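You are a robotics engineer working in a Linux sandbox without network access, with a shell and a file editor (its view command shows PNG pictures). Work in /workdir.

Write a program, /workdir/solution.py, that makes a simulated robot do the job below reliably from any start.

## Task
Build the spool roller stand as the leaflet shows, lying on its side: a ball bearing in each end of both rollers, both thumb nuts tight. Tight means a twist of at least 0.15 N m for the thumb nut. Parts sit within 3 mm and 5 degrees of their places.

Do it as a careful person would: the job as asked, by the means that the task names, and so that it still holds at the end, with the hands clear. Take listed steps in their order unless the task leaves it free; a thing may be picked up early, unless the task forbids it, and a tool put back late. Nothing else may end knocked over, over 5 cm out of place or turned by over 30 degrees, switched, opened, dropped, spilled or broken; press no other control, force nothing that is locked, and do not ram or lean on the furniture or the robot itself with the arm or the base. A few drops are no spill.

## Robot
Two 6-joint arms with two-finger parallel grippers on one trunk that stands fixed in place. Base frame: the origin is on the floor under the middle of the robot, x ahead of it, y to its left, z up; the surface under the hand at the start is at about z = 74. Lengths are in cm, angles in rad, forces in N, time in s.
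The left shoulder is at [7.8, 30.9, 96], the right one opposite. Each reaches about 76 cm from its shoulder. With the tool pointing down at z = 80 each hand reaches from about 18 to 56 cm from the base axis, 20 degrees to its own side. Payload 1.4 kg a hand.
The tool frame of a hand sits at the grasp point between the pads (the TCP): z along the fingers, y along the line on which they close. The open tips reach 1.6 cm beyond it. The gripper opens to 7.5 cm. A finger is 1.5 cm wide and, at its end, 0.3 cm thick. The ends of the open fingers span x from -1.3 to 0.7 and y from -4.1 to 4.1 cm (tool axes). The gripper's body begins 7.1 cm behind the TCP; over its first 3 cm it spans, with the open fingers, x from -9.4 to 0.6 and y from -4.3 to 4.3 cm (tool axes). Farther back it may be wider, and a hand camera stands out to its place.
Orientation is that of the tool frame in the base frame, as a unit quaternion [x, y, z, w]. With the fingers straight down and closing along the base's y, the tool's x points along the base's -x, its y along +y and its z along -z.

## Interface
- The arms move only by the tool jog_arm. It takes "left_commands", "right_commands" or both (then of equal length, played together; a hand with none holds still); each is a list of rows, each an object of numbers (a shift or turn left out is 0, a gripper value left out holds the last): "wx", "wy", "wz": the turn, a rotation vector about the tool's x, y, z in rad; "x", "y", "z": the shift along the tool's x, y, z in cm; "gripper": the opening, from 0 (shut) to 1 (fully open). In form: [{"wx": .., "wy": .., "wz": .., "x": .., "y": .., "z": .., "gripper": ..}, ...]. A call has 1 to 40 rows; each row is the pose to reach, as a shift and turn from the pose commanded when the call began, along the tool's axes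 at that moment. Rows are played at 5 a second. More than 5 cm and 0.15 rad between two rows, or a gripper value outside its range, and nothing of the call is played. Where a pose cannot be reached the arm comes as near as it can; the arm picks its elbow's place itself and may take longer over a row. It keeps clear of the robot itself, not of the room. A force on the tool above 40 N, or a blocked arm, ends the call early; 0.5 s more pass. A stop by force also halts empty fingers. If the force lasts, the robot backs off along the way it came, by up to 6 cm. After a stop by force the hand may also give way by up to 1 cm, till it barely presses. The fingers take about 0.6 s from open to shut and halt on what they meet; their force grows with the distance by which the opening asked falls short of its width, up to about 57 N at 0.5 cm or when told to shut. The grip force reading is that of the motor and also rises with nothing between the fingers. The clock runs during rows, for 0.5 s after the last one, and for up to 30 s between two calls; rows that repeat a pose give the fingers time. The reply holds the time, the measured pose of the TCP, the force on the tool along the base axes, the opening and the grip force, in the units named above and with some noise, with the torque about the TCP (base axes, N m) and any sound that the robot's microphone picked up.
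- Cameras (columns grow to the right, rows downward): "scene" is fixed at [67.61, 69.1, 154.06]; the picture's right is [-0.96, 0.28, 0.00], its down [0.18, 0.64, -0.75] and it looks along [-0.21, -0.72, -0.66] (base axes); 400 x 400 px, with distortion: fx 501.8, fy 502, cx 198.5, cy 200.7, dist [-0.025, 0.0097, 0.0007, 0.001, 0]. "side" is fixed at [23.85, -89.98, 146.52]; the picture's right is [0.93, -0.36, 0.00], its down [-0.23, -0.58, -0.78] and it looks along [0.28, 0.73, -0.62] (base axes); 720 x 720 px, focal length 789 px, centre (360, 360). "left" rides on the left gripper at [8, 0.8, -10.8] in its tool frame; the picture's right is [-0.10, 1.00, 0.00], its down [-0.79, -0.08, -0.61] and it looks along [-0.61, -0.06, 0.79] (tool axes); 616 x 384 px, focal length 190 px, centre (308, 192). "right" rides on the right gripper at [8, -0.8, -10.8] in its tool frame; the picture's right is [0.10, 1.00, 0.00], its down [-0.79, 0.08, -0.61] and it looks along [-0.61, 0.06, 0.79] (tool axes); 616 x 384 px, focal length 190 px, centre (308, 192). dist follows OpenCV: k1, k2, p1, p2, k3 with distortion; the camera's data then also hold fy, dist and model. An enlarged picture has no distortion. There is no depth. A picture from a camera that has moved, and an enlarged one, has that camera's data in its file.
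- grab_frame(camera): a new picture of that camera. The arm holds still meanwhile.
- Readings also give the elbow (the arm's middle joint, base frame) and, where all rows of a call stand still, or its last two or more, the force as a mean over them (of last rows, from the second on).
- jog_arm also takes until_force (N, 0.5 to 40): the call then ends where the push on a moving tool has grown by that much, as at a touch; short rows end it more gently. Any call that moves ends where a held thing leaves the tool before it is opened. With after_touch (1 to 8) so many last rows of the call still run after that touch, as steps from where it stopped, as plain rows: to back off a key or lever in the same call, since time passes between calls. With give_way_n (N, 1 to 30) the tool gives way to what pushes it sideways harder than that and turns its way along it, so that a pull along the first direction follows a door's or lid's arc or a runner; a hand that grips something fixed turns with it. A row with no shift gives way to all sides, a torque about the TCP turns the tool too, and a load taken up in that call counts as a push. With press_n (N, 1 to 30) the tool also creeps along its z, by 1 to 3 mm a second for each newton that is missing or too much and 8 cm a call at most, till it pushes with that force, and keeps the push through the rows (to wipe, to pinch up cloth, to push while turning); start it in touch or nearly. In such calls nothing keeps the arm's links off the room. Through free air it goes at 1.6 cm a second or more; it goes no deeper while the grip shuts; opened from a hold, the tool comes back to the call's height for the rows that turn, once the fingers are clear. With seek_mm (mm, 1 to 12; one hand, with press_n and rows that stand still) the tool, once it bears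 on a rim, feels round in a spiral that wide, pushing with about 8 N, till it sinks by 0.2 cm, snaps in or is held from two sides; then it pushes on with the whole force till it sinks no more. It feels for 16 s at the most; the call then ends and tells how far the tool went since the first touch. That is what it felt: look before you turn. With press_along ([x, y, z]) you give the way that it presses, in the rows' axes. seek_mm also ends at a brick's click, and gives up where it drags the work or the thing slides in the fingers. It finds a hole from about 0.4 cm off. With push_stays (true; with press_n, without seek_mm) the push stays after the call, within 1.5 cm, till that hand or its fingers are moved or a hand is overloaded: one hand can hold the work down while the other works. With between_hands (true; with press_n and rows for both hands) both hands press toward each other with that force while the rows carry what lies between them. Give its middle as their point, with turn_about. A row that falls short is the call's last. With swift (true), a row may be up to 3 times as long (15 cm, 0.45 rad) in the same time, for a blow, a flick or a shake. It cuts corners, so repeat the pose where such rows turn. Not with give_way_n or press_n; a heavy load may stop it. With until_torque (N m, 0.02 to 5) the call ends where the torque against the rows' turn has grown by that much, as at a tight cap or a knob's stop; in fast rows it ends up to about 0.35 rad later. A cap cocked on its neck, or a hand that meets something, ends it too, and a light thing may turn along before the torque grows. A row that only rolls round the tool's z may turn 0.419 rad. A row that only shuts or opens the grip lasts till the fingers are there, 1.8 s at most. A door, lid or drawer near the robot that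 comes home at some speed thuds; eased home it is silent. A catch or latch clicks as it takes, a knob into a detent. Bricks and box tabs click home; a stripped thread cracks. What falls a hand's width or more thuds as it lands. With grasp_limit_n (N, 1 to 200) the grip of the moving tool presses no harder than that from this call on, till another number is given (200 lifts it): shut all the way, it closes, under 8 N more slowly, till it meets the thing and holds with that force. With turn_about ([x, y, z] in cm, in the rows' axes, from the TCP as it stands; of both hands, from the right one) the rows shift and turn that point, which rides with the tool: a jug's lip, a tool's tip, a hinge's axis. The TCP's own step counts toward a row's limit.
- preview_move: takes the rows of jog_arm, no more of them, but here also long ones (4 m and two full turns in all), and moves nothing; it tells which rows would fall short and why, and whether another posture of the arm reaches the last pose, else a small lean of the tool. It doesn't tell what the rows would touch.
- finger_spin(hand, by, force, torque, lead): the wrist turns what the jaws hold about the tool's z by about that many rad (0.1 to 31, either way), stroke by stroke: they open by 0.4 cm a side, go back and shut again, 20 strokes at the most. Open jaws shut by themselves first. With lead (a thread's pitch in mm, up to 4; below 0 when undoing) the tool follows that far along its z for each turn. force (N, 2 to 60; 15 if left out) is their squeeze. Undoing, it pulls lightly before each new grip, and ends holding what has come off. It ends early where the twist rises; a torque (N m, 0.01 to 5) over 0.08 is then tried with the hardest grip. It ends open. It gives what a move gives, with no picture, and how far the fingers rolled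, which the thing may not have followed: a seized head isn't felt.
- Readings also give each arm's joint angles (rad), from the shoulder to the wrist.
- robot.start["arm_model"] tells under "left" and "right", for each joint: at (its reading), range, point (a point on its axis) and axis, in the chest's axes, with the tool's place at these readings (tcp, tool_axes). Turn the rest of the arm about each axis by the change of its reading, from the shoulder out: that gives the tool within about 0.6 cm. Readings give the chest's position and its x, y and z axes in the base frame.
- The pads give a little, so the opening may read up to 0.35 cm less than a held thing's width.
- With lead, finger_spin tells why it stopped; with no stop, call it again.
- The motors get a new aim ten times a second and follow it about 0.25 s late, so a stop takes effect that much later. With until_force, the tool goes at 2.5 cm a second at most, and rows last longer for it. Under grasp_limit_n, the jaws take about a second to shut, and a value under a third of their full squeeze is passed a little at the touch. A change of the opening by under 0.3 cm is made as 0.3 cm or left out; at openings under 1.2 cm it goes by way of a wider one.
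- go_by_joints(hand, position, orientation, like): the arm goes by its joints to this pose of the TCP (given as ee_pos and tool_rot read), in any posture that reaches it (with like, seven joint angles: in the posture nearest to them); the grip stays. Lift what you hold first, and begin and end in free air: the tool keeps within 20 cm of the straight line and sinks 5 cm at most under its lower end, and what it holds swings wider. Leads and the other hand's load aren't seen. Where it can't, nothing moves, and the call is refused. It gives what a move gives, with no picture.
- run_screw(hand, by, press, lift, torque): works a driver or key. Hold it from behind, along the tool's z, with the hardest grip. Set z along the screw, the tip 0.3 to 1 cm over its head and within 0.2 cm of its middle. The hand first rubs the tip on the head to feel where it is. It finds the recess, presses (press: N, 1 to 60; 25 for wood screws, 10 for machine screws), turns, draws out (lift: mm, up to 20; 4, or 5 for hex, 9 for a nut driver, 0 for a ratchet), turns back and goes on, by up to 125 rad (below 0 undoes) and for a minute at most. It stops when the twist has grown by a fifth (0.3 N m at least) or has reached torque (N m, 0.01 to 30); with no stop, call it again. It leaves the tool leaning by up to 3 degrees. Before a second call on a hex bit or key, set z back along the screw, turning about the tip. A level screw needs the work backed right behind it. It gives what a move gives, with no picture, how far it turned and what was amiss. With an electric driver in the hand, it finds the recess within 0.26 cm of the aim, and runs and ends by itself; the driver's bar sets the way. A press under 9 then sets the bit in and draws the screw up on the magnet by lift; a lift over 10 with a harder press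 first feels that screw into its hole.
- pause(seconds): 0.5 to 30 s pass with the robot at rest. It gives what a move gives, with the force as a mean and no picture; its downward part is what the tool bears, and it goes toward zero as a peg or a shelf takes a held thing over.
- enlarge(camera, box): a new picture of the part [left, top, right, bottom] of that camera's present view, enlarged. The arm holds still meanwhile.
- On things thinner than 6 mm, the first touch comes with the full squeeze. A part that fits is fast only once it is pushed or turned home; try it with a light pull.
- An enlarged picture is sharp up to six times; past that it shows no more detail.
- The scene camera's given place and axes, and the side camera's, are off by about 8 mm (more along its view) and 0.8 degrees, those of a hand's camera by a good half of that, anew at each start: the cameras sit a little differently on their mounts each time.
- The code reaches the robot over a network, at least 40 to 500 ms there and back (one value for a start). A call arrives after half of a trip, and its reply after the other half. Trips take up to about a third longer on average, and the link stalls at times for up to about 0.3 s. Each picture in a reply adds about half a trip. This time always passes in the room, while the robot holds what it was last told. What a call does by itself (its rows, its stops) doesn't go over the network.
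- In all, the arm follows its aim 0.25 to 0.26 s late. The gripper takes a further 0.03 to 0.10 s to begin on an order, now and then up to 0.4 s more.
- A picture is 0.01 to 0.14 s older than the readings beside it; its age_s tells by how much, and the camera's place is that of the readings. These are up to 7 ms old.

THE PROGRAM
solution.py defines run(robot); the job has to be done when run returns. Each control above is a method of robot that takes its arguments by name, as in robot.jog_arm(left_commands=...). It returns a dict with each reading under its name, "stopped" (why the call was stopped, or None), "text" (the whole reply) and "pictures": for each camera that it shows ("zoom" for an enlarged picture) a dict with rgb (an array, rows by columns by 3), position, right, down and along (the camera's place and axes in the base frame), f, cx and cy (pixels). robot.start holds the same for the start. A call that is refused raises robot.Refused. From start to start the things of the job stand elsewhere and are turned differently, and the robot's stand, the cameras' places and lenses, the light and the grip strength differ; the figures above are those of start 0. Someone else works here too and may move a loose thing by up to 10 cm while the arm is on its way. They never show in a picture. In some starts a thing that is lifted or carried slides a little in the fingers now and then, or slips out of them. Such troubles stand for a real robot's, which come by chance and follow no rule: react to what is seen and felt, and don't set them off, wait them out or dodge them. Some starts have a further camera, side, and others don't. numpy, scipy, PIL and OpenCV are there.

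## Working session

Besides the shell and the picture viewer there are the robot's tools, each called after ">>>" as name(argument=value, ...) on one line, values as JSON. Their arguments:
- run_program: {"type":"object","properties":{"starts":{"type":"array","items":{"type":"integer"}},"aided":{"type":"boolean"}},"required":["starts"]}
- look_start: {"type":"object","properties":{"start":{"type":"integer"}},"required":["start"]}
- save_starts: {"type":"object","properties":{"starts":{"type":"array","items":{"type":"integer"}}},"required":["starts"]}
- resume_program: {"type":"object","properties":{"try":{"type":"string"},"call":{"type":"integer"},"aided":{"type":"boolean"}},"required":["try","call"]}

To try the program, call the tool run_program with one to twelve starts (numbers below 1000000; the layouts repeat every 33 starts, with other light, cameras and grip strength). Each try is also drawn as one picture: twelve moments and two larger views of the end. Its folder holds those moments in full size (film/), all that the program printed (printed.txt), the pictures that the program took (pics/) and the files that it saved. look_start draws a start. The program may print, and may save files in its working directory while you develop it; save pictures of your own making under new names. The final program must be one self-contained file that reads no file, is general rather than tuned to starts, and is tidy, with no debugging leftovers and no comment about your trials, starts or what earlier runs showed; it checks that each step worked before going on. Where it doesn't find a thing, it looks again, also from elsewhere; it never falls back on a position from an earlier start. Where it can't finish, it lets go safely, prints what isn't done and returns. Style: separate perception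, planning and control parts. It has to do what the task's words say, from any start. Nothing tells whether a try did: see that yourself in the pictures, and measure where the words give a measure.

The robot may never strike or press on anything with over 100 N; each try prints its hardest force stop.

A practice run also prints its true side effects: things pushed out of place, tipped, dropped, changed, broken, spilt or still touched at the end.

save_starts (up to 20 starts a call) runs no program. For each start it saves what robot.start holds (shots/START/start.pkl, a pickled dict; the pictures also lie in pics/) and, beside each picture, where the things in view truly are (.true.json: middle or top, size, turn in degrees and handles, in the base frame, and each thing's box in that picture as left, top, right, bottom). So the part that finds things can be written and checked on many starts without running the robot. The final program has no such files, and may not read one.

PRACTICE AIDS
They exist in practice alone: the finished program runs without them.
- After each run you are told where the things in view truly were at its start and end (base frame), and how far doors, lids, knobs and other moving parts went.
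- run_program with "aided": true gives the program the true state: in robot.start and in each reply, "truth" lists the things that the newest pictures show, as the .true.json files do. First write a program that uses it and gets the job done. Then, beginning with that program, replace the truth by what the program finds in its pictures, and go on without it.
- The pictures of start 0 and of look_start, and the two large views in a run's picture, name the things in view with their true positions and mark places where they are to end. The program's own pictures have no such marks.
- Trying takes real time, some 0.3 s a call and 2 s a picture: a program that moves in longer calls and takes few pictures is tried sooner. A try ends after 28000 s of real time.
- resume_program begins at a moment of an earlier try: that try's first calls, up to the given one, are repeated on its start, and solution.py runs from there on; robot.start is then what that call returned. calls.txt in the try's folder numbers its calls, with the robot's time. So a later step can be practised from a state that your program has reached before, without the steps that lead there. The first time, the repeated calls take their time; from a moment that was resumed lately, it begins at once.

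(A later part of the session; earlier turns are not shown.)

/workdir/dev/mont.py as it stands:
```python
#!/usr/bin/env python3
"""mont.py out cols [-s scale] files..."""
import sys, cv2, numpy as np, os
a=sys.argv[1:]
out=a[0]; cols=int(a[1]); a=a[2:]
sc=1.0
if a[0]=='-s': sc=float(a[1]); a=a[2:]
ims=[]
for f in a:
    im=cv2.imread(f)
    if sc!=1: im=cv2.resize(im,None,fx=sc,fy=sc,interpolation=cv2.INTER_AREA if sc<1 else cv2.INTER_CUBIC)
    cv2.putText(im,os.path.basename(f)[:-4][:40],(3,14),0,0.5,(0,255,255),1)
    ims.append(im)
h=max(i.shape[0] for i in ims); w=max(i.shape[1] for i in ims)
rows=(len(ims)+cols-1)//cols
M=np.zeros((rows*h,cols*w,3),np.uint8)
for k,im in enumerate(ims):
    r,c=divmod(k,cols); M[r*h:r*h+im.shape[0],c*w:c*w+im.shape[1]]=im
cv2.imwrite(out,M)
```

```bash
cd /workdir; cat src/j_fitter.py src/h_cell.py src/g_arm.py
```

```text
# ======================================================================================
# The job: taking a part and fitting it
# ======================================================================================

GRIP_DOUBT = doubt_of(0.3, 0.04, 0.3, 0.01, 0.1, 0.01)
SLIP_DOUBT = doubt_of(0.9, 0.12, 0.9, 0.08, 0.3, 0.08)


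@dataclass
class Seat:
    """Where a part belongs on the stand, and how far above that it first touches and is let go."""
    shape: Shape
    pose: np.ndarray
    entry: float
    release: float

    @property
    def span(self):
        """How far from the part's middle its fit is decided."""
        return {SIDE_PLATE: Plate.pitch, BRACE: Brace.tab_width / 2}.get(self.shape, 0.0)

    @property
    def tolerance(self):
        return 0.07 if self.span else 0.085

    @property
    def slack(self):
        """How far above its height of release the part may stay."""
        return 0.7 if self.shape is BEARING else 0.4

    @property
    def rises(self):
        return 0, self.entry - self.release + 2.5

    def goal(self, stand):
        return stand.pose @ shifted(self.pose, UP * self.release)


def seated(shape, end, height, release, touch=AxlePlate.height):
    return Seat(shape, pose((end * Plate.pitch, 0, height)), touch - height, release)


SEATS = [*(seated(BEARING, end, 0.9, 0.8) for end in ENDS),
         seated(BRACE, 0, 0.1, -0.1, touch=Plate.thickness),
         *(seated(ROLLER, end, 1.0, -0.1) for end in ENDS),
         *(seated(BEARING, end, 7.7, 0.75) for end in ENDS),
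         seated(SIDE_PLATE, 0, SidePlate.seat, -0.1)]


def gripped(in_hand, hold):
    """Flat pads centre a part between them and take its roll away."""
    in_hand = inv(hold.swing) @ in_hand
    contact = apply(hold.tool @ hold.swing, FINGERTIPS)
    axis = in_hand[:3, 2]
    rotation = turn_between(axis, axis * [1, 0, 1]) @ in_hand[:3, :3]
    return pose(apply(in_hand, contact) * [1, 0, 1] - rotation @ contact, rotation)


class Fitter:
    """Takes parts and puts them on the stand."""

    def __init__(self, cell, scout):
        self.cell, self.belief, self.planner, self.scout = cell, cell.belief, cell.planner, scout
        self.settled = None           # the pose in which the stand was set out
        self.seat = SEATS[0]          # the seat that is being filled
        self.gap = 0.0                # how far above that seat its part was seen last

    def pick(self, hand, thing, hold, way=None):
        cell = self.cell
        cell.park(OTHER[hand])
        self.planner.tried.append((hand, thing.pose @ hold.tool))
        cell.reach_for(hand, thing, hold, max(thing.shape.height + 3.2 - hold.tool[2, 3], 2.5))
        if cell.arms[hand].support > 7:
            raise Trouble(f"a finger has come down on something beside the {thing.shape.name}")
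        in_hand = gripped(inv(cell.tool(hand)) @ thing.pose, hold)
        if not cell.shut(hand, hold.width):
            if hold.askew and cell.arms[hand].width > hold.width:
                self.draw_nearer(hand, thing)
            raise Trouble(f"the fingers missed the {thing.shape.name}")
        self.planner.tried.clear()
        self.belief.loads[hand] = Load(thing.shape.part, in_hand @ hold.part, cell.arms[hand].width, way)
        self.belief.remove(thing)
        cell.rise(hand, 3.0)
        self.belief.arm_pushed(hand)
        self.locate_load(hand)

    def draw_nearer(self, hand, thing):
        """Pulls a far part that has jammed askew in the fingers to where it can be taken more squarely."""
        shift = -3.0 * radial(self.belief.chains[hand].bearing(thing.place))
        self.cell.slide(hand, shifted(self.cell.tool(hand), shift), 0.4)
        self.belief.put(thing, shifted(thing.pose, shift), 1.0, 0.15, 0.1)
        self.cell.withdraw(hand)
        self.cell.locate(hand, thing, 0, 0)

    def locate_load(self, hand, picture=None):
        eye = self.cell.eyes[hand]
        if not (eye.locate_load(GRIP_DOUBT, picture) or eye.locate_load(SLIP_DOUBT)):
            raise Slipped(f"the {self.belief.loads[hand].shape.name} does not show in the fingers")

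    def set_down(self, hand, spots):
        """Puts the load on the bench, in the first of these poses that the hand reaches, or else in a free spot."""
        cell, load = self.cell, self.belief.loads[hand]
        way, goal = self.planner.landing(hand, spots)
        cell.park(OTHER[hand])
        cell.come_down(hand, shifted(goal, 2 * UP) @ inv(load.pose))
        with contextlib.suppress(Slipped):
            self.locate_load(hand)
        cell.nudge(hand, shifted(goal, UP) @ inv(load.pose))
        cell.rise(hand, goal[2, 3] - 0.25 - (cell.tool(hand) @ load.pose)[2, 3], 0.2)
        where = upright(cell.tool(hand) @ load.pose @ inv(way.settled.inner))
        cell.let_go(hand)
        doubt = (0.3, 0.05) if way.settled is way else (0.8, 0.15)
        thing = self.belief.add(way.settled, shifted(where, UP * (BENCH - where[2, 3])), *doubt)
        cell.withdraw(hand)
        cell.locate(hand, thing, 0, 0)

    def put_aside(self, hand):
        if self.belief.loads[hand]:
            self.set_down(hand, [])

    def settle_stand(self):
        """Stands the axle plate up, and brings it to where both hands can work on it, unless it is there."""
        if self.belief.holder_of(Stand):
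            self.set_down(self.belief.holder_of(Stand), self.planner.work_spots())
        for _ in range(3):
            if not self.belief.stand:
                self.scout.provide(AXLE_PLATE)
            if not self.belief.stand:
                self.relay(self.belief.all(AXLE_PLATE),
                           lambda thing: self.planner.transfer(thing, thing.pose, (0,), stand_holds(AXLE_PLATE)))
        stand = self.belief.stand
        if not stand:
            raise Trouble("the axle plate does not stand up")
        if self.settled is None or norm(difference(self.settled, stand.pose) * [1, 1, 0, 0, 0, 10]) > 3:
            spots, free = self.planner.work_spots(), [hand for hand in HANDS if not self.belief.loads[hand]]
            for spot in spots:
                _, hand, hold = self.planner.transfer(stand, spot, (0, 2), stand_holds(stand.shape), free)
                if hand:
                    self.pick(hand, stand, hold)
                    self.set_down(hand, [spot] + spots)
                    break
        self.settled = self.belief.stand.pose

    def fetch(self, shape, plan):
        """Takes up the handiest upright part of this shape, by the plan that each gives; tells which hand has it."""
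        for _ in range(5):
            self.scout.provide(shape)
            things = list(filter(self.planner.in_the_way, self.belief.all(shape))) or self.belief.all(shape)
            options = [(*plan(thing), thing) for thing in things if thing.shape is shape]
            _, hand, hold, thing = min(options, key=lambda option: option[0], default=(*NO_PLAN, None))
            if hand:
                self.pick(hand, thing, hold)
                return hand
            self.relay(things, plan)
        raise Trouble(f"no hand can bring a {shape.name} to the stand")

    def relay(self, things, plan):
        """Rights one of these parts, or moves it to where the plan works; if none can be moved, the stand has to make way."""
        for thing in things:
            for way in (thing.shape.then, thing.shape) if thing.shape in FALLEN else (thing.shape,):
                for spot in self.planner.free_spots(way, (thing.place + (self.belief.stand or thing).place) / 2):
                    _, hand, hold = self.planner.transfer(thing, spot, (0, 2), way=way)
                    if hand and self.leads_on(Thing(way.settled, spot), plan):
                        self.pick(hand, thing, hold, way)
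                        return self.set_down(hand, [spot])
        self.settled = None
        raise Trouble(f"no hand can take the {things[0].shape.name}")

    def leads_on(self, thing, plan):
        """Whether a hand could go on with a part that has been put down like this."""
        if thing.shape not in FALLEN:
            return bool(plan(thing)[1])
        goals = [thing.pose @ pose(rotation=rot_z(turn * DEG)) for turn in range(0, 360, 60)]
        return any(self.planner.transfer(thing, goal, (0, 2), way=thing.shape.then)[1] for goal in goals)

    def fit(self, seat):
        self.seat = seat
        if not self.belief.stand.shape.has(seat.shape, seat.pose):
            self.confirm(self.place(seat), seat)
        for press in (0.15, 0.45, 0.75):
            if seat.shape is BEARING and self.gap > 0.25:
                self.confirm(self.tamp(seat, press), seat)
        if self.gap > 0.3:
            raise Trouble(f"the {seat.shape.name} stands proud of its seat")

    def place(self, seat):
        """Fetches a part, puts it in its seat and lets go; tells which hand did."""
        stand = self.belief.stand
        hand = self.belief.holder_of(type(seat.shape)) or self.fetch(
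            seat.shape, lambda thing: self.planner.transfer(thing, seat.goal(stand), seat.rises))
        goal = self.planner.best_goal(hand, seat.shape, [seat.goal(stand)], seat.rises)
        if goal is None:
            self.put_aside(hand)
            raise Trouble(f"the {seat.shape.name} cannot be fitted as it was held")
        local = inv(stand.pose) @ goal
        seat = replace(seat, pose=pose(seat.pose[:3, 3], local[:3, :3]), release=local[2, 3] - seat.pose[2, 3])
        self.cell.park(OTHER[hand])
        self.insert(hand, seat)
        self.belief.lose(seat.shape, goal)
        self.cell.let_go(hand)
        self.cell.rise(hand, 1.5)
        return hand

    def tamp(self, seat, press):
        """Pushes a bearing home with fingertips that straddle the axle and aim so far too low; tells which hand did."""
        cell, stand = self.cell, self.belief.stand
        bearing = Thing(BEARING, stand.pose @ seat.pose)
        _, hand, hold = self.planner.transfer(bearing, bearing.pose, (0,), TAMPING_HOLDS)
        if not hand:
            raise Trouble("no hand can push the bearing home")
        cell.park(OTHER[hand])
        cell.reach_for(hand, stand, replace(hold, tool=seat.pose @ hold.tool), AxlePlate.height - seat.pose[2, 3] + 0.4)
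        cell.rise(hand, -0.5 - press, 0.15)
        self.belief.arm_pushed(hand)
        cell.rise(hand, 1.8)
        cell.arms[hand].grip(*[2 * Bearing.radius + 1.2] * 3)
        return hand

    def confirm(self, hand, seat):
        if not self.shows_in_seat(hand, seat):
            raise Missing(f"the {seat.shape.name} does not show in its seat")

    def shows_in_seat(self, hand, seat):
        """Looks whether the part is in its seat, or a bearing has stuck a little above; the belief follows the answer."""
        eye, stand, shape = self.cell.eyes[hand], self.belief.stand, seat.shape
        stand.shape = stand.shape.plus(shape, seat.pose)
        self.belief.loosen(stand, 0.15, 0.02)
        pictures = [eye.close_up(stand), eye.snap(apply(stand.pose @ seat.pose, shape.skin()))]
        if self.cell.finds(hand, stand, pictures):
            for rise in (0, 0.35, 0.7) if shape is BEARING else (0,):
                step = eye.part_on_stand(shape, shifted(seat.pose, UP * rise), pictures[1])
                if step is not None and abs(step[2]) < 0.3:
                    self.gap = rise + step[2]
                    return True
        stand.shape = stand.shape.without(shape, seat.pose)
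        return False

    def inspect(self):
        """Looks from several sides whether a part that was lost near its seat is in it."""
        seat = self.seat
        place = (self.belief.stand.pose @ seat.pose)[:3, 3]
        if self.belief.lacking(seat.shape) > 0 and norm(self.belief.last_seen[seat.shape][:2] - place[:2]) < 6:
            for eye, _ in self.scout.around(place + UP * seat.shape.height / 2):
                if self.shows_in_seat(eye.hand, seat):
                    return

    def measure(self, hand, seat, shift=0.0):
        """Looks at the part in the fingers, and at the stand, which may have been pushed by about so much."""
        eye, load, stand = self.cell.eyes[hand], self.belief.loads[hand], self.belief.stand
        near = np.vstack([apply(self.cell.tool(hand) @ load.pose, load.shape.skin()),
                          apply(stand.pose @ seat.pose, UP * (seat.entry - 1.5))])
        self.belief.loosen(stand, shift, shift / 10)
        pictures = [eye.close_up(stand), eye.snap(near, 0.8)]
        self.locate_load(hand, pictures[1])
        self.cell.locate(hand, stand, 0, 0, pictures)

    def offset(self, hand, seat):
        return difference(self.belief.stand.pose @ seat.pose, self.cell.tool(hand) @ self.belief.loads[hand].pose)

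    def above(self, hand, seat, rise):
        return self.belief.stand.pose @ shifted(seat.pose, UP * rise) @ inv(self.belief.loads[hand].pose)

    def miss(self, hand, seat):
        """How far the part's worst point is beside its way down."""
        offset = self.offset(hand, seat)
        return np.hypot(offset[0], abs(offset[1]) + abs(offset[5]) * seat.span)

    def approach(self, hand, seat):
        """Brings the part over its seat, by way of a place from which the side plate does not hide the stand."""
        self.belief.loosen(self.belief.stand, 0.2, 0.02)
        if seat.shape is SIDE_PLATE:
            target = self.above(hand, seat, seat.entry + 2.0)
            ahead, aside = unit(target[:3, :2].T * [1, 1, 0]) * [[-1], [1]]
            views = np.array([shifted(target, ahead * a + aside * b) for a in (0, 2, 4) for b in (-8, -6.5, 6.5, 8)])
            costs = 0.1 * self.planner.reach_costs(hand, views, (0,)) + 0.01 * np.linalg.norm(views - target, axis=(1, 2))
            costs -= [self.cell.eyes[hand].share_in_view(self.belief.stand, view) for view in views]
            self.cell.travel(hand, views[costs.argmin()])
            self.measure(hand, seat)
        self.cell.travel(hand, self.above(hand, seat, seat.entry + 1.5))
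        self.measure(hand, seat)

    def line_up(self, hand, seat):
        """Corrects the hand till the part is over its seat, and gets less strict if that takes long."""
        for count in range(1, 10):
            point = self.belief.loads[hand].pose[:3, 3]
            self.cell.nudge(hand, self.above(hand, seat, seat.entry + 0.4), point, max(1 / count, 0.25))
            self.measure(hand, seat)
            if self.miss(hand, seat) < seat.tolerance * max(1, (count + 1) / 5 if seat.span else count / 6):
                return
        raise Trouble(f"the {seat.shape.name} does not come to rest over its seat")

    def level_reached(self, hand, seat):
        """How high over its seat the part is; a push bends the arm in ways that only a look shows."""
        self.belief.arm_pushed(hand)
        with contextlib.suppress(Missing):
            self.measure(hand, seat, 0.1)
        return self.offset(hand, seat)[2]

    def aimed_anew(self, hand, seat):
        """A part that rests on the axle's tip is at a known height, which tells how far its look errs along the view."""
        tool, stand = self.cell.tool(hand), self.belief.stand
        ray = unit(apply(tool, self.belief.loads[hand].pose[:3, 3]) - apply(tool, Belief.CAMERA_AT)) @ stand.pose[:3, :3]
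        error = (self.offset(hand, seat)[2] - seat.entry + 0.05) / min(ray[2], -0.4)
        return replace(seat, pose=shifted(seat.pose, ray * np.clip(0.8 * error, -0.2, 0.2)))

    def insert(self, hand, seat):
        self.approach(hand, seat)
        for _ in range(3):
            self.line_up(hand, seat)
            plunge = Plunge(self.cell, hand, self.offset(hand, seat)[2])
            inside = max(seat.entry - 0.75, seat.release)
            plunge.to(inside, 0.14)
            if self.level_reached(hand, seat) < inside + 0.4:
                if inside - seat.release > 2:
                    plunge.to(seat.release + 1.2, 0.5)
                for overdrive in (0, 0.3, 0.6):
                    plunge.to(seat.release - overdrive, 0.14)
                    if self.level_reached(hand, seat) < seat.release + seat.slack:
                        return
            elif not seat.span:
                seat = self.aimed_anew(hand, seat)
            plunge.to(seat.entry + 1.3, 0.4)
            self.measure(hand, seat, 0.2)
        raise Trouble(f"the {seat.shape.name} does not go in")


# ======================================================================================
# Control: both hands together
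# ======================================================================================

class Cell:
    """Both hands with their eyes, and the small moves that every step is made of."""

    def __init__(self, robot):
        self.belief = Belief(robot.start)
        self.bench = BenchMap()
        self.planner = Planner(self.belief, self.bench)
        self.arms = {hand: Arm(robot, hand, self.belief) for hand in HANDS}
        self.eyes = {hand: Eye(robot, hand, self.belief) for hand in HANDS}
        for hand, arm in self.arms.items():
            arm.partner = self.arms[OTHER[hand]]

    def tool(self, hand):
        return self.belief.tool(hand)

    def travel(self, hand, target, opening=KEEP):
        """Goes to a pose over all the parts; the fingers take the opening once they are clear."""
        aloft = self.planner.lifted(hand, target)[2, 3] < target[2, 3] + 0.1
        for _ in range(3):
            rise, rest = self.planner.route(hand, target)
            if self.arms[hand].arrive(np.vstack([rise, rest]), [KEEP] * (len(rise) + 1) + [opening], aloft=aloft):
                return
        raise Trouble(f"the {hand} arm did not get to its place")

    def nudge(self, hand, target, point=FINGERTIPS, gain=1.0):
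        if not self.arms[hand].arrive(self.planner.correction(hand, target, point), gain=gain):
            raise Trouble(f"the {hand} arm was held up")

    def slide(self, hand, target, step=1.0, start=None):
        arm = self.arms[hand]
        return arm.follow(self.planner.line(hand, target, step, start), arm.lag)

    def rise(self, hand, height, step=0.5):
        self.slide(hand, shifted(self.tool(hand), UP * height), step)

    def shut(self, hand, width):
        """Closes the fingers; tells whether they have met something that wide."""
        self.arms[hand].grip(*[width + 0.2] * 2, *[0] * 4)
        return self.grips(hand, width)

    def grips(self, hand, width):
        return -0.45 < self.arms[hand].width - width < 0.25

    def let_go(self, hand):
        arm = self.arms[hand]
        self.belief.loads[hand] = None
        arm.grip(*[arm.width + 0.5] * 4, *[arm.width + 1.2] * 2)
        self.belief.arm_pushed(hand)

    def withdraw(self, hand):
        """Frees the fingers of anything but a load, and raises the hand above the parts."""
        if self.arms[hand].squeezing and not self.belief.loads[hand]:
            self.let_go(hand)
        self.slide(hand, self.planner.lifted(hand, self.tool(hand)), 1.0)

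    def park(self, hand):
        """Takes the hand out of the other one's way; a load stays well over the bench."""
        side = SIDES[hand]
        place = pose((25, side * 46, 97), tool_rotation(side * 30 * DEG, 10 * DEG))
        if self.belief.loads[hand]:
            tilt = np.clip(tilt_of(self.tool(hand)), 0, 40 * DEG)
            place = self.planner.lifted(hand, pose((42, side * 38, BENCH), tool_rotation(0, tilt)))
        if norm(self.tool(hand)[:3, 3] - place[:3, 3]) > 4:
            self.travel(hand, place)

    def look_from(self, hand, view):
        """A wide picture from this pose of the tool."""
        self.park(OTHER[hand])
        view = self.planner.lifted(hand, view)
        if norm(difference(self.tool(hand), view)) > 1.5:
            self.travel(hand, view)
        return self.eyes[hand].snap()

    def finds(self, hand, thing, pictures=None):
        """Looks at a thing, and once more if it does not show at first."""
        if self.eyes[hand].locate(thing, pictures):
            return True
        self.belief.arm_pushed(hand)
        self.belief.loosen(thing, 0.5, 0.08)
        return self.eyes[hand].locate(thing)

    def locate(self, hand, thing, shift, turn, pictures=None):
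        """Looks at a thing that may have moved by about so much; a loose part that has gone is forgotten."""
        self.belief.loosen(thing, shift, turn)
        if not self.finds(hand, thing, pictures):
            self.forget(thing)
            raise Missing(f"the {thing.shape.name} is not where it was")

    def forget(self, thing):
        if thing is not self.belief.stand:
            self.belief.remove(thing)
            self.belief.lose(thing.shape, thing.pose)

    def review(self, hand, picture, near):
        """Forgets the loose parts around a place that are no longer there; tells whether all still are."""
        around = [thing for thing in self.belief.things if thing is not self.belief.stand
                  and norm(thing.place[:2] - near[:2]) < 20 and self.eyes[hand].share_in_view(thing) > 0.8]
        gone = [thing for thing in around if not self.finds(hand, thing, [picture])]
        for thing in gone:
            self.forget(thing)
        return not gone

    def come_down(self, hand, target, opening=KEEP):
        """Travels to a pose over the bench, after a look whether anything around there has been moved."""
        self.travel(hand, self.planner.lifted(hand, target), opening)
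        if not self.review(hand, self.eyes[hand].snap(), target[:3, 3]):
            raise Missing("a part is not where it was")
        self.travel(hand, target)

    def reach_for(self, hand, thing, hold, rise):
        """Brings the open fingers down around a thing, looking at it on the way."""
        self.come_down(hand, shifted(thing.pose @ hold.tool, UP * rise), hold.opening)
        self.locate(hand, thing, 0.2, 0.02)
        self.nudge(hand, shifted(thing.pose @ hold.tool, UP * (rise - 0.9)))
        self.rise(hand, (thing.pose @ hold.tool)[2, 3] - self.tool(hand)[2, 3])
        self.locate(hand, thing, 0.05, 0.01)


class Plunge:
    """Moves a hand along the vertical through its present pose, which has the given level."""

    def __init__(self, cell, hand, level):
        self.cell, self.hand, self.level = cell, hand, level
        self.zero = shifted(cell.tool(hand), -UP * level)

    def to(self, level, step):
        if level != self.level:
            self.cell.slide(self.hand, shifted(self.zero, UP * level), step, shifted(self.zero, UP * self.level))
            self.level = level


# ======================================================================================
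# Control: one arm and its gripper
# ======================================================================================

KEEP = np.nan                     # as an opening: the fingers stay as they are


class Arm:
    """Plays paths of joint angles, leading each joint by what its friction held it back at the last arrival."""
    ROW_KEYS = ("x", "y", "z", "wx", "wy", "wz")
    ROWS_PER_CALL = 40
    USUAL_LAG = np.array([0.001, 0.003, 0.006, -0.011, 0.006, 0.01])

    def __init__(self, robot, hand, belief):
        self.robot, self.hand, self.belief = robot, hand, belief
        self.chain = belief.chains[hand]
        self.command = tool_reading(robot.start, hand)
        self.lead = self.lag = self.USUAL_LAG
        self.reply = robot.start
        self.squeezing = False
        self.partner = None

    @property
    def joints(self):
        return self.belief.joints[self.hand]

    @property
    def width(self):
        return self.belief.openings[self.hand]

    @property
    def support(self):
        """The force with which something holds the tool up."""
        return float(self.reply[self.hand + "_force"][2])

    @property
    def twist(self):
        """The torque on the tool about the vertical."""
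        return float(self.reply[self.hand + "_moment"][2])

    def take_reply(self, reply):
        self.reply = reply
        rough = np.array(reply[self.hand + "_joint angles"])[self.chain.used]
        self.belief.arm_moved(self.hand, self.chain.inverse(tool_reading(reply, self.hand), rough)[0])
        self.belief.openings[self.hand] = float(reply[self.hand + "_width"])

    def check_load(self):
        load = self.belief.loads[self.hand]
        if load and self.width < max(load.width - 0.5, load.width / 2):
            self.belief.loads[self.hand] = None
            self.belief.lose(load.shape, self.belief.tool(self.hand) @ load.pose)
            raise Trouble(f"the {load.shape.name} has left the fingers")

    def send(self, commands, openings=KEEP):
        """Plays commanded poses, each with its opening of the fingers; tells whether all of them were played.

        A stop makes the measured pose the commanded one, for both arms.
        """
        steps = self.in_small_steps(commands, np.broadcast_to(openings, len(commands)))
        for first in range(0, len(steps), self.ROWS_PER_CALL):
            chunk = steps[first:first + self.ROWS_PER_CALL]
            rows = [self.row(*step) for step in chunk]
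            self.take_reply(self.robot.jog_arm(**{self.hand + "_commands": rows}))
            cut_short = self.reply["stopped"] or "out of reach" in self.reply["text"]
            self.command = tool_reading(self.reply, self.hand) if cut_short else chunk[-1][0]
            if self.reply["stopped"]:
                self.partner.take_reply(self.reply)
                self.partner.command = tool_reading(self.reply, self.partner.hand)
            self.check_load()
            if cut_short:
                return False
        return True

    def row(self, command, opening):
        row = dict(zip(self.ROW_KEYS, map(float, difference(self.command, command))))
        if not np.isnan(opening):
            row["gripper"] = float(np.clip(opening / FULL_OPENING, 0, 1))
            self.squeezing = opening == 0
        return row

    def in_small_steps(self, commands, openings):
        steps = []
        for (before, after), opening in zip(itertools.pairwise([self.command, *commands]), openings):
            change = difference(before, after)
            count = int(max(norm(change[:3]) / 4.6, norm(change[3:]) / 0.145)) + 1
            steps += [(blend(before, after, k / count), opening) for k in range(1, count + 1)]
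        return steps

    def follow(self, path, lead, openings=()):
        """Plays joint angles; the fingers take the openings row by row, and keep the last one."""
        aims = np.clip(np.vstack([path, path[-1]]) + lead, self.chain.low + 0.002, self.chain.high - 0.002)
        return self.send(self.chain.forward(aims), np.r_[openings, np.full(len(aims), KEEP)][:len(aims)])

    def arrive(self, path, openings=(), gain=1.0, aloft=False):
        """Follows a path that ends in free air, and learns how far the joints stay behind.

        Aloft, where nothing can hold the arm up, a large lag means that the command is not what it was taken to be.
        """
        if not self.follow(path, self.lead, openings):
            return False
        lag = self.lead + path[-1] - self.joints
        if lag[3] > 0.035 and self.joints[3] > self.chain.high[3] - 0.2:
            self.chain.high[3] = self.joints[3]
            return False
        if aloft and np.abs(lag - self.USUAL_LAG).max() > 0.035:
            self.lead = self.lag = self.USUAL_LAG
            self.command = self.chain.forward(self.joints + self.lag)
            return False
        if np.abs(lag).max() > 0.05:
            return False
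        self.lag, self.lead = lag, self.lead + (lag - self.lead) * [gain, gain, gain, gain, 1, 1]
        return True

    def grip(self, *openings):
        """Moves the fingers alone, through these openings."""
        return self.send([self.command] * len(openings), openings)
```

```bash
cd /workdir; grep -n -B14 -A3 "TROUBLE \[88\]" runs/047_start414/log.txt | cut -c1-200; ls runs/047_start414/f | head -40; for s in 428 417 412; do grep -A14 -m1 "^axle plate\|^bearing \|^roller\|^flanged\|^cross\|^thumb\|^side" runs/047_start$s/log.txt | cut -c1-120|head -11; done
```

```text
149-   fit 119 [77] axle plate 213/216 at [34.22 -4.59 74.05] d [-0.04  0.03  0.04] [ 0.04  0.1  -0.03] sd [0.12 0.11 0.1 ]
150-   offset [77] [-1.08  0.65 95.99  0.23  0.43  0.4 ]
151-   fit 120 [80] bearing     63/ 64 at [34.31  0.62 84.61] d [ 0.02 -0.02  0.02] [-0.09 -0.14 -0.  ] sd [0.22 0.22 0.3 ]
152-   fit 121 [80] axle plate 210/214 at [34.25 -4.57 74.01] d [-0.06  0.05  0.01] [0.06 0.12 0.1 ] sd [0.1  0.1  0.09]
153-   offset [80] [ 0.07 -0.09 96.97 -0.1  -0.18  0.45]
154-   lowered 8.50 at 8.53 [-0.37  0.77] F[-1.4, 1.8, 0.6] w2.01
155-   fit 122 [83] bearing     64/ 64 at [34.24  0.64 83.43] d [-0.01  0.01 -0.01] [-0.01  0.12  0.  ] sd [0.22 0.22 0.3 ]
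156-   fit 123 [83] axle plate 184/189 at [34.19 -4.57 74.05] d [-0.07 -0.01  0.05] [-0.02  0.09  0.06] sd [0.24 0.25 0.19]
157-   offset [83] [ 0.36 -0.1  84.77 -0.08 -0.    0.39]
158-   lowered 2.00 at 2.04 [-1.78  1.55] F[-0.7, -0.3, 1.1] w2.01
159-   NEW [85] ball bearing [34.2, 1.2, 76.0] y-169 t1
160-   lowered 0.80 at 0.73 [-0.49  1.21] F[0.3, 0.3, 1.2] w2.01
161-   fit 124 [87] bearing      0/  0 at [34.22  0.69 75.63] d [0. 0. 0.] [0. 0. 0.] sd [0.22 0.22 0.3 ]
162-   fit 125 [88] bearing      0/  0 at [34.22  0.69 75.63] d [0. 0. 0.] [0. 0. 0.] sd [0.65 0.65 0.9 ]
163:  TROUBLE [88] Slipped the bearing does not show in the fingers < locate_load measure level_reached insert place fit
164-  RECOVER [88] False
165-   fit 126 [95] axle plate 218/227 at [34.38 -4.82 74.1 ] d [0.18 0.19 0.1 ] [ 0.27 -0.08 -0.44] sd [0.52 0.49 0.19]
166-  stand at [95] [34.24 -4.75 74.01] -91
023.pkl
024.pkl
027.pkl
027_thumb.jpg
028.pkl
037.pkl
045_thumb.jpg
046.pkl
055.pkl
056.pkl
057.pkl
058.pkl
060.pkl
061.pkl
068.pkl
070.pkl
072.pkl
074.pkl
075.pkl
076.pkl
082.pkl
084.pkl
085.pkl
086.pkl
091.pkl
093.pkl
095.pkl
124.pkl
124_bearing.jpg
125.pkl
125_bearing.jpg
125_trouble.jpg
133.pkl
133_bearing.jpg
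134.pkl
134_bearing.jpg
134_trouble.jpg
152.pkl
152_bearing.jpg
153.pkl
axle plate   [50.62 15.85 74.03] 23 5 err [-0.08 -0.05] 1.2
roller       [28.13 26.35 74.01] -67 2 err [-0.37 -0.35] 0.0
bearing      [37.96 26.56 75.6 ] -104 3 err [-0.34 -0.24] 0.0
bearing      [38.03 21.33 75.6 ] -114 4 err [-0.27 -0.27] 0.0
bearing      [38.13 16.16 75.58] -137 4 err [-0.17 -0.24] 0.0
bearing      [38.22 10.92 75.57] 173 6 err [ 0.02 -0.28] 0.0
roller       [36.21  3.12 74.02] 85 2 err [ 0.11 -0.48] 0.0
side plate   [ 52.48 -18.58  75.21] 85 5 err [ 0.68 -0.28] 1.3
thumb nut    [ 42.06 -16.8   73.99] 96 6 err [ 0.56 -0.5 ] 0.0
thumb nut    [ 44.69 -24.05  73.99] 99 3 err [ 0.69 -0.45] 0.0
cross brace  [ 40.47 -37.44  74.5 ] 103 2 err [ 0.97 -0.84] 2.1
side plate   [67.45 -9.73 75.18] 95 3 err [0.45 2.97] 3.8
roller       [39.95 12.66 74.03] -179 7 err [-1.05  1.46] 0.0
thumb nut    [52.77 -1.6  73.99] 149 4 err [-0.03  2.  ] 0.0
axle plate   [60.88 18.02 74.  ] 151 4 err [-0.02  1.92] 3.7
roller       [34.99 55.24 74.  ] -76 1 err [-2.91  0.84] 0.0
bearing      [45.47 50.45 75.6 ] -109 2 err [-2.43  1.35] 0.0
bearing      [48.39 46.16 75.6 ] -126 2 err [-2.21  1.56] 0.0
cross brace  [41.28 -9.91 74.5 ] 98 7 err [0.38 1.19] 3.6
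bearing      [53.13 37.99 75.6 ] -149 1 err [-0.07 -2.11] 0.0
bearing      [51.28 41.98 75.6 ] -140 1 err [-1.92  1.88] 0.0
thumb nut    [ 53.47 -25.96  74.  ] 142 3 err [1.47 1.84] 0.0
roller       [49.15 39.88 74.  ] -133 2 err [-0.35  0.98] 0.0
axle plate   [44.54  0.07 74.  ] 48 4 err [0.14 0.87] 0.2
side plate   [ 53.08 -18.31  75.2 ] 61 5 err [0.28 0.79] 0.4
roller       [36.81 12.29 74.03] 76 4 err [0.01 0.99] 0.0
thumb nut    [34.11 -2.64 74.  ] 79 5 err [0.11 0.86] 0.0
thumb nut    [ 41.04 -18.01  73.99] 96 6 err [0.14 0.79] 0.0
bearing      [31.58 34.97 75.6 ] -121 1 err [-0.12  1.17] 0.0
bearing      [31.88 29.72 75.6 ] -132 1 err [-0.02  1.12] 0.0
bearing      [32.18 24.45 75.6 ] -148 2 err [-0.02  1.05] 0.0
bearing      [32.47 19.2  75.59] -172 3 err [0.07 1.  ] 0.0
cross brace  [ 39.1  -32.89  74.5 ] 96 2 err [0.2  0.61] 0.6
```

```bash
cd /workdir; python3 dev/mont.py view/a.png 2 runs/047_start414/f/124_bearing.jpg runs/047_start414/f/125_bearing.jpg runs/047_start414/f/133_bearing.jpg runs/047_start414/f/125_trouble.jpg; sed -n 95,148p runs/047_start414/log.txt | cut -c1-170; cat src/c_vision.py
```

```text
   fit  91 [39] bearing     38/ 80 at [49.11 13.04 75.54] d [ 0.08  0.04 -0.05] [-0.13  0.22  0.04] sd [0.42 0.27 0.35]
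   fit  92 [40] bearing     80/ 80 at [49.13 13.07 75.58] d [ 0.05  0.02 -0.01] [ 0.09 -0.15  0.03] sd [0.42 0.27 0.35]
   fit  93 [40] bearing     40/ 80 at [49.53 18.21 75.62] d [0.14 0.04 0.02] [-0.01  0.38  0.02] sd [0.51 0.18 0.35]
   fit  94 [41] bearing     80/ 80 at [49.61 18.28 75.61] d [0.04 0.01 0.01] [ 0.07 -0.18  0.  ] sd [0.51 0.18 0.35]
   fit  95 [41] thumb nut   30/ 86 at [ 26.57 -17.71  73.96] d [-0.26 -0.34 -0.04] [ 0.07 -0.03  0.  ] sd [1.04 1.04 0.32]
axle plate   [53.21 -5.8  74.  ] 168 6 err [ 0.31 -0.6 ] 0.4
roller       [50.76 32.96 74.  ] -124 3 err [ 0.36 -0.44] 0.0
roller       [34.77  8.3  74.03] 117 6 err [ 0.27 -0.5 ] 0.0
bearing      [48.28  2.69 75.6 ] 153 6 err [ 0.28 -0.61] 0.0
bearing      [48.74  7.9  75.59] 174 7 err [ 0.34 -0.6 ] 0.0
bearing      [49.19 13.1  75.59] -168 7 err [ 0.39 -0.5 ] 0.0
bearing      [49.64 18.32 75.6 ] -151 7 err [ 0.34 -0.48] 0.0
thumb nut    [41.67 -7.83 73.99] 96 7 err [ 0.27 -0.63] 0.0
side plate   [ 46.1  -24.17  75.21] 69 3 err [ 0.3  -0.67] 0.0
thumb nut    [ 34.45 -17.67  74.  ] 112 3 err [ 0.25 -0.67] 0.0
cross brace  [ 59.33 -35.55  74.49] 130 3 err [ 0.33 -0.75] 0.1
left [[12.0, 6.0, 20.0, 23.0, 23.0, -10.0], [0.0, 11.0, -1.0, -5.0, -2.0, -0.0], [0.0, -0.0, 0.0, 0.0, 0.0, -0.0]] [[1.45, -0.31, 0.37], [0.06, 0.01, 0.01]] [[-1.0, -14.0
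right [[-12.0, 1.0, 19.0, 28.0, -23.0, 20.0], [0.0, 6.0, -3.0, -17.0, 0.0, 0.0], [0.0, -1.0, 0.0, 1.0, 2.0, -0.0]] [[1.17, -0.79, 0.33], [0.01, 0.01, 0.0]] [[-4.0, -8.0, 
== checkpoint 01 call 41 t=106.4 cpu=22
STEP 1 setting out the axle plate
  pick AXLE_PLATE-> [41] axle plate right at [53.21 -5.8  74.  ] tilt 10 course -12 cost 0.0
   fit  96 [43] bearing     80/ 80 at [48.53  2.67 75.71] d [-0.23 -0.09  0.11] [-0.27  0.19 -0.08] sd [0.31 0.28 0.39]
   fit  97 [43] bearing     80/ 80 at [48.74  7.91 75.58] d [ 0.01 -0.01 -0.01] [-0.11  0.13  0.03] sd [0.15 0.15 0.29]
   fit  98 [43] bearing     80/ 80 at [49.19 13.15 75.57] d [-0.01 -0.05 -0.02] [0.07 0.25 0.08] sd [0.2  0.16 0.28]
   fit  99 [43] thumb nut   86/ 86 at [41.69 -7.88 74.  ] d [-0.06 -0.01  0.01] [ 0.11 -0.21  0.08] sd [0.1  0.1  0.26]
   fit 100 [43] side plate 215/216 at [ 46.08 -24.19  75.2 ] d [-0.02 -0.   -0.01] [0.02 0.   0.03] sd [0.06 0.09 0.12]
   fit 101 [45] axle plate 189/206 at [53.16 -5.77 74.09] d [ 0.06 -0.03  0.1 ] [-0.12 -0.05  0.16] sd [0.23 0.23 0.11]
   fit 102 [48] axle plate 182/190 at [53.07 -5.9  73.92] d [ 0.07  0.12 -0.08] [-0.01 -0.15 -0.03] sd [0.19 0.19 0.16]
   pick miss [-2.85  3.09 -4.8  -0.25 -0.91  0.44] F[-0.6, -0.3, 0.9] w3.38
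   fit 103 [51] axle plate 113/113 at [53.33 -5.42 76.74] d [0.08 0.16 0.26] [ 0.04  0.63 -1.71] sd [0.86 0.1  0.58]
   in hand [ 4.19  1.27 -3.38  0.05 -0.28 -1.33] F[0.1, 0.5, -3.1] w0.68
  set down [(array([34., -5.]), 90)]
   fit 104 [53] bearing     60/ 80 at [48.16  2.62 75.87] d [0.07 0.1  0.27] [-0.46  0.03  0.04] sd [0.32 0.46 0.46]
   fit 105 [53] thumb nut   82/ 86 at [41.74 -7.68 73.73] d [ 0.14 -0.1  -0.26] [ 0.01  0.1  -0.01] sd [0.15 0.14 0.33]
   fit 106 [55] axle plate 113/113 at [33.96 -4.94 76.12] d [ 0.   -0.01 -0.  ] [-0.16  0.06 -0.08] sd [0.84 0.1  0.56]
   NEW [56] axle plate [34.1, -4.2, 79.8] y-91 t1
   fit 107 [60] axle plate 185/200 at [34.31 -4.67 74.27] d [-0.14  0.15  0.27] [-0.    0.27 -0.07] sd [0.48 0.49 0.21]
== checkpoint 02 call 60 t=158.7 cpu=24
STEP 2 fitting a bearing
  pick BEARING-> [60] bearing left at [49.6  18.31 75.6 ] tilt 20 course -16 cost 0.2
   fit 108 [63] roller     160/187 at [50.63 33.02 74.04] d [-0.01 -0.12  0.04] [0.01 0.16 0.08] sd [0.25 0.31 0.24]
   fit 109 [63] bearing     76/ 80 at [48.23  2.6  75.59] d [-0.04  0.07 -0.01] [ 0.11  0.22 -0.02] sd [0.27 0.18 0.27]
   fit 110 [63] bearing     80/ 80 at [48.7   7.86 75.58] d [-0.01  0.03 -0.01] [0.1  0.04 0.  ] sd [0.17 0.16 0.24]
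   fit 111 [63] bearing     80/ 80 at [49.17 13.07 75.54] d [-0.02  0.03 -0.05] [ 0.01 -0.01  0.  ] sd [0.13 0.14 0.24]
   fit 112 [63] bearing     80/ 80 at [49.62 18.28 75.54] d [-0.01  0.04 -0.06] [-0.08  0.01  0.02] sd [0.12 0.12 0.24]
   fit 113 [65] bearing     80/ 80 at [49.51 18.31 75.69] d [ 0.07 -0.05  0.09] [-0.01 -0.05 -0.01] sd [0.3  0.3  0.21]
   fit 114 [68] bearing     80/ 80 at [49.5  18.23 75.55] d [ 0.09  0.03 -0.05] [ 0.03 -0.22 -0.07] sd [0.2  0.2  0.18]
   pick miss [-1.25  0.69 -0.12 -0.15  0.25 -0.29] F[-1.7, 0.4, 1.4] w3.81
   fit 115 [71] bearing     64/ 64 at [49.74 18.31 78.25] d [-0.02  0.03  0.23] [-0.19 -0.27  0.  ] sd [0.22 0.22 0.3 ]
   in hand [ 0.52 -0.46  1.82 -0.01 -0.09 -0.32] F[0.2, 0.3, -1.0] w2.01
   fit 116 [74] bearing     63/ 64 at [34.23  0.32 85.62] d [ 0.01 -0.02  0.01] [0.17 0.26 0.  ] sd [0.22 0.22 0.3 ]
   fit 117 [74] axle plate 275/289 at [34.16 -4.63 74.12] d [-0.16 -0.04  0.12] [-0.14 -0.3  -0.15] sd [0.39 0.4  0.22]
   offset [74] [ -1.88   2.17 106.33   0.36   0.3   -0.13]
   fit 118 [77] bearing     64/ 64 at [34.32  0.47 84.53] d [-0.01  0.01 -0.01] [0.08 0.17 0.  ] sd [0.22 0.22 0.3 ]


# ======================================================================================
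# Perception: pictures, and fitting a shape to the edges in them
# ======================================================================================

WOOD = np.array([1.0, 0.72, 0.39])
CHANNELS = {                      # weights on red, green and blue once the bench has the colour WOOD
    "orange": (1.0, -1.39, 0.0),
    "red": (1.0, -0.5, -0.5),
    "blue": (-0.8, 0.0, 0.8),
    "pale": (-0.39, 0.0, 1.0),
    "steel": (-0.39, 0.0, 1.0),
    "bright": (0.5, 0.4, 0.1),
    "dark": (0.5, 0.4, 0.1),
    "any": (0.4, 0.4, 0.3),       # edges in this channel may rise or fall
}
CHANNEL_INDEX = {name: i for i, name in enumerate(CHANNELS)}


def camera_pose(data):
    return pose(data["position"], nearest_rotation(np.column_stack([data["right"], data["down"], data["along"]])))


def colour_gains(rgb):
    """The factors that give the bench in this picture the colour WOOD."""
    colours = rgb.reshape(-1, 3) + 1.0
    redder, yellower = np.log(colours[:, 0] / colours[:, 1]), np.log(colours[:, 1] / colours[:, 2])
    wooden = (redder > 0.05) & (redder < 0.55) & (yellower > 0.4) & (yellower < 0.95) & (colours[:, 0] > 60)
    return WOOD / np.median(colours[wooden] if wooden.any() else colours, axis=0)


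class Picture:
    """A picture with its camera's pose and its colours scaled to those of the bench."""

    def __init__(self, data, gains):
        self.rgb = data["rgb"].astype(np.float32) * gains.astype(np.float32)
        self.pose = camera_pose(data)
        self.f = float(data["f"])
        self.centre = np.array([data["cx"], data["cy"]], float) - 0.5
        self.size = np.array(self.rgb.shape[1::-1])
        self.channels = self.rgb @ np.array(list(CHANNELS.values()), np.float32).T
        steel, dark = (self.channels[..., CHANNEL_INDEX[name]] for name in ("steel", "dark"))
        steel[:], dark[:] = steel.clip(None, 0.22), -np.sqrt(dark + 0.01)
        self.blockers = []
        self.known_gradients = {}

    def project(self, points):
        local = apply(inv(self.pose), points)
        return self.centre + self.f * local[..., :2] / np.maximum(local[..., 2:], 0.1)

    def ray(self, pixels):
        flat = (np.asarray(pixels, float) - self.centre) / self.f
        return unit(np.concatenate([flat, np.ones_like(flat[..., :1])], -1)) @ self.pose[:3, :3].T

    def on_level(self, pixels, height):
        """Where the rays through these pixels meet a level plane."""
        rays = self.ray(pixels)
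        reach = (height - self.pose[2, 3]) / np.minimum(rays[..., 2:], -1e-3)
        return self.pose[:3, 3] + rays * reach

    def holds(self, pixels, margin=2):
        return np.all((pixels >= margin) & (pixels <= self.size - 1 - margin), axis=-1)

    def sample(self, pixels, image=None):
        image = self.rgb if image is None else image
        grid = np.asarray(pixels, np.float32).reshape(len(pixels), -1, 2)
        values = cv2.remap(image, grid[..., 0], grid[..., 1], cv2.INTER_LINEAR, borderMode=cv2.BORDER_REPLICATE)
        return values.reshape(np.shape(pixels)[:-1] + image.shape[2:])

    def gradients(self, blur):
        """For each pixel and channel, the rise across an edge that is about blur pixels wide."""
        if blur not in self.known_gradients:
            smooth = cv2.GaussianBlur(self.channels, (0, 0), blur)
            self.known_gradients[blur] = np.stack(np.gradient(smooth, axis=(1, 0)), -1) * 2.5 * blur
        return self.known_gradients[blur]

    def sees(self, points, blockers=()):
        """Which of these points lie in the picture and behind none of the solids."""
        eye = self.pose[:3, 3]
        seen = self.holds(self.project(points)) & ((points - eye) @ self.pose[:3, 2] > 1)
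        for solid in itertools.chain(self.blockers, blockers):
            seen[seen] = ~solid.blocks(eye, points[seen])
        return seen


@dataclass
class Fit:
    pose: np.ndarray
    spread: np.ndarray            # covariance of the shift and turn, in the shape's axes
    matched: np.ndarray           # for each edge point in view, whether it lies on an edge
    weights: np.ndarray

    @property
    def merit(self):
        return self.matched.sum() - 0.4 * len(self.matched)

    def good(self, share, count=20):
        """Whether enough edge points match, counted plainly or by their weights."""
        return self.matched.sum() >= count and max(self.matched.mean(), self.matched @ self.weights / self.weights.sum()) >= share


def edge_offsets(picture, pixels, normals, channels, reach):
    """Along each normal, the offset of the likeliest rising edge within reach, and whether there is one."""
    stride = max(0.5, reach.max() / 12)
    steps = np.arange(-reach.max() - 2, reach.max() + 2.01, stride)
    sideways = np.array([-1.5, 0.0, 1.5])[:, None] * np.stack([-normals[:, 1], normals[:, 0]], -1)[:, None]
    grid = pixels[:, None, None] + steps[:, None, None] * normals[:, None, None] + sideways[:, None]
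    profiles = np.zeros(grid.shape[:2], np.float32)
    for channel in np.unique(channels):
        rows = channels == channel
        profiles[rows] = picture.sample(grid[rows], picture.channels[..., channel]).mean(-1)
    blur = max(0.8 / stride, 0.8)
    taps = np.arange(-int(3 * blur + 0.5), int(3 * blur + 0.5) + 1)
    kernel = taps * np.exp(-0.5 * (taps / blur) ** 2)
    rise = cv2.filter2D(profiles, -1, (kernel / kernel[taps > 0].sum())[None].astype(np.float32),
                        borderType=cv2.BORDER_REPLICATE)
    rise = np.where((channels == CHANNEL_INDEX["any"])[:, None], np.abs(rise), rise)
    middle = rise[:, 1:-1]
    peaks = (middle > rise[:, :-2]) & (middle >= rise[:, 2:]) & (middle > 0.02)
    merit = np.where(peaks, np.sqrt(np.clip(middle, 0, 0.25)) * np.exp(-0.5 * (steps[1:-1] / reach[:, None]) ** 2), 0)
    best = merit.argmax(1) + 1
    rows = np.arange(len(best))
    before, at, after = rise[rows, best - 1], rise[rows, best], rise[rows, best + 1]
    offsets = steps[best] + stride * 0.5 * (before - after) / np.minimum(before - 2 * at + after, -1e-9)
    return offsets, merit.max(1) > 0


@dataclass
class Outline:
    """The edge points of a shape as a picture would show them."""
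    edges: Edges
    pixels: np.ndarray
    normals: np.ndarray
    slopes: np.ndarray            # pixels along the normal for each shift and turn of the shape
    scale: float                  # pixels per cm


def outline_in(picture, shape, where, blockers=()):
    to_camera = inv(picture.pose) @ where
    eye = inv(to_camera)[:3, 3]
    edges = shape.edges(eye)
    seen = picture.sees(apply(where, edges.points), blockers)
    for solid in shape.solids:
        seen[seen] = ~solid.blocks(eye, edges.points[seen])
    if seen.sum() < 3:
        return None
    edges = edges.subset(seen)
    local = apply(to_camera, edges.points)
    pixels = picture.centre + picture.f * local[:, :2] / local[:, 2:]
    slope = np.zeros((len(local), 2, 3))
    slope[:, 0, 0] = slope[:, 1, 1] = 1
    slope[:, :, 2] = -local[:, :2] / local[:, 2:]
    slope = (picture.f / local[:, 2])[:, None, None] * slope @ to_camera[:3, :3]
    along = unit(np.einsum("nij,nj->ni", slope, edges.tangents))
    normals = np.stack([-along[:, 1], along[:, 0]], -1)
    normals *= np.sign(np.einsum("ni,nij,nj->n", normals, slope, edges.rising) + 1e-12)[:, None]
    push = np.einsum("ni,nij->nj", normals, slope)
    slopes = np.hstack([push, np.cross(edges.points, push)])
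    return Outline(edges, pixels, normals, slopes, picture.f / np.median(local[:, 2]))


def measure_edges(shape, where, picture, reach_cm, blockers):
    """For the shape's edge points in view: offsets to the picture's edges, and how a step changes them."""
    outline = outline_in(picture, shape, where, blockers)
    if outline is None:
        return None
    reach = np.maximum(2.0, (reach_cm + outline.edges.play) * outline.scale + 2 * (outline.edges.play > 0))
    offsets, found = edge_offsets(picture, outline.pixels, outline.normals, outline.edges.channels, reach)
    found &= (outline.edges.channels != CHANNEL_INDEX["any"]) | (reach_cm < 0.1)
    return offsets, found, outline.slopes, outline.edges.weights, reach


def search_shape(shape, picture, guesses, radius, blockers=(), grain=0.12):
    """Slides each guess's outline over the picture by up to radius; gives the best pose and its score."""
    best = guesses[0], 0.0
    for guess in guesses:
        outline = outline_in(picture, shape, guess, blockers)
        if outline is None:
            continue
        stride = max(1.0, grain * outline.scale)
        gradients = picture.gradients(round(stride))
        span = np.arange(-int(radius * outline.scale / stride), int(radius * outline.scale / stride) + 1) * stride
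        shifts = np.stack(np.meshgrid(span, span), -1).reshape(-1, 2)
        shifts = shifts[np.hypot(*shifts.T) <= span[-1] + 1e-6]
        some = slice(None, None, 1 + len(outline.pixels) // 150)
        spots = np.clip(np.round(outline.pixels[some] + shifts[:, None]).astype(int), 0, picture.size - 1)
        local = gradients[spots[..., 1], spots[..., 0], outline.edges.channels[some]]
        across = np.einsum("snk,nk->sn", local, outline.normals[some])
        score = (np.clip(across / 0.08, 0, 1) * (across / (np.hypot(local[..., 0], local[..., 1]) + 1e-6)) ** 4).mean(1)
        score *= 1 - 0.1 * np.square(shifts).sum(1) / max(span[-1] ** 2, 1)
        if score.max() > best[1]:
            anchor = apply(guess, outline.edges.points.mean(0))
            moved = picture.on_level(picture.project(anchor) + shifts[score.argmax()], anchor[2])
            best = shifted(guess, moved - anchor), float(score.max())
    return best


def fit_shape(shape, pictures, guess, doubt, reach=0.6, blockers=(), start=None):
    """Moves a shape from a guessed pose onto the edges in the pictures.

    doubt is the covariance of the guess: three shifts and three turns in the shape's axes.
    reach is how far from its edges the search starts.
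    """
    stiffness = np.linalg.inv(doubt)
    where = guess if start is None else start
    result = Fit(where, doubt, np.zeros(0, bool), np.zeros(0))
    reaches = [r for r in reach * 0.6 ** np.arange(10) if r > 0.1] + [0.09, 0.07, 0.05]
    for reach_cm in [reach] + reaches:
        found = [measure_edges(shape, where, p, reach_cm, blockers) for p in pictures]
        found = [m for m in found if m is not None]
        if not found:
            return result
        offsets, valid, slopes, weights, limit = (np.concatenate(column) for column in zip(*found))
        drift = difference(guess, where)
        step = np.zeros(6)
        for share in (1.5, 1.0, 0.7, 0.5):
            width = np.maximum(limit * share, 1.2)
            misses = offsets - slopes @ step
            trust = weights * valid * np.clip(1 - (misses / width) ** 2, 0, 1) ** 2 / np.maximum(0.5 * width, 0.9) ** 2
            information = slopes.T @ (slopes * trust[:, None]) + stiffness
            step = np.linalg.solve(information, slopes.T @ (trust * offsets) - stiffness @ drift)
        where = stepped(where, step)
        close = valid & (np.abs(offsets - slopes @ step) < np.maximum(0.4 * limit, 1.0))
        result = Fit(where, np.linalg.inv(information), close, weights)
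    return result


def doubt_of(*deviations):
    return np.diag(np.square(np.hstack(deviations), dtype=float))


def find_shape(shape, pictures, guess, doubt, blockers=()):
    """Fits a shape from the guess and, if that may be far off and does not fit well, after a coarse search."""
    shift, turn = (np.sqrt(np.linalg.eigvalsh(doubt[k:k + 3, k:k + 3])[-1]) for k in (0, 3))
    radius = np.linalg.norm(shape.skin(), axis=1).max()
    plain = fit_shape(shape, pictures, guess, doubt, 0.3, blockers)
    if shift + turn * radius < 0.15 or plain.good(0.95):
        return plain
    steps = int(min(2.5 * np.sqrt(doubt[5, 5]), shape.symmetry / 2) / (4 * DEG))
    guesses = [guess @ pose(rotation=rot_z(k * 4 * DEG)) for k in range(-steps, steps + 1)]
    start, _ = search_shape(shape, pictures[0], guesses, np.clip(3 * shift, 0.5, 4.0), blockers)
    searched = fit_shape(shape, pictures, guess, doubt, np.clip(2 * turn * radius, 0.3, 0.8), blockers, start)
    return max(plain, searched, key=lambda fit: fit.merit)


def locate_camera(picture, nominal, opening):
    """The camera's true pose in the tool's axes, from the outline of the fingers."""
    fingers = FingerOutline(opening)
    picture.pose, picture.blockers = nominal, []
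    span = np.arange(-1.4, 1.41, 0.07)
    shifts = np.stack(np.meshgrid(span, span), -1).reshape(-1, 2)
    gradients = picture.gradients(2)[:, :, CHANNEL_INDEX["bright"]]
    best, start = 0.0, np.eye(4)
    for depth in np.arange(-2.0, 2.01, 0.25):
        guess = pose(nominal[:3, 2] * depth)
        outline = outline_in(picture, fingers, guess)
        spots = np.clip(np.round(outline.pixels + shifts[:, None] * outline.scale).astype(int), 0, picture.size - 1)
        score = np.clip((gradients[spots[..., 1], spots[..., 0]] * outline.normals).sum(-1) / 0.15, 0, 1).mean(1)
        if score.max() > best:
            best, start = score.max(), shifted(guess, nominal[:3, :2] @ shifts[score.argmax()])
    fit = fit_shape(fingers, [picture], np.eye(4), doubt_of([1.0] * 3, [0.003] * 3), 0.2, start=start)
    return inv(fit.pose) @ nominal if fit.good(0.75) else None
```

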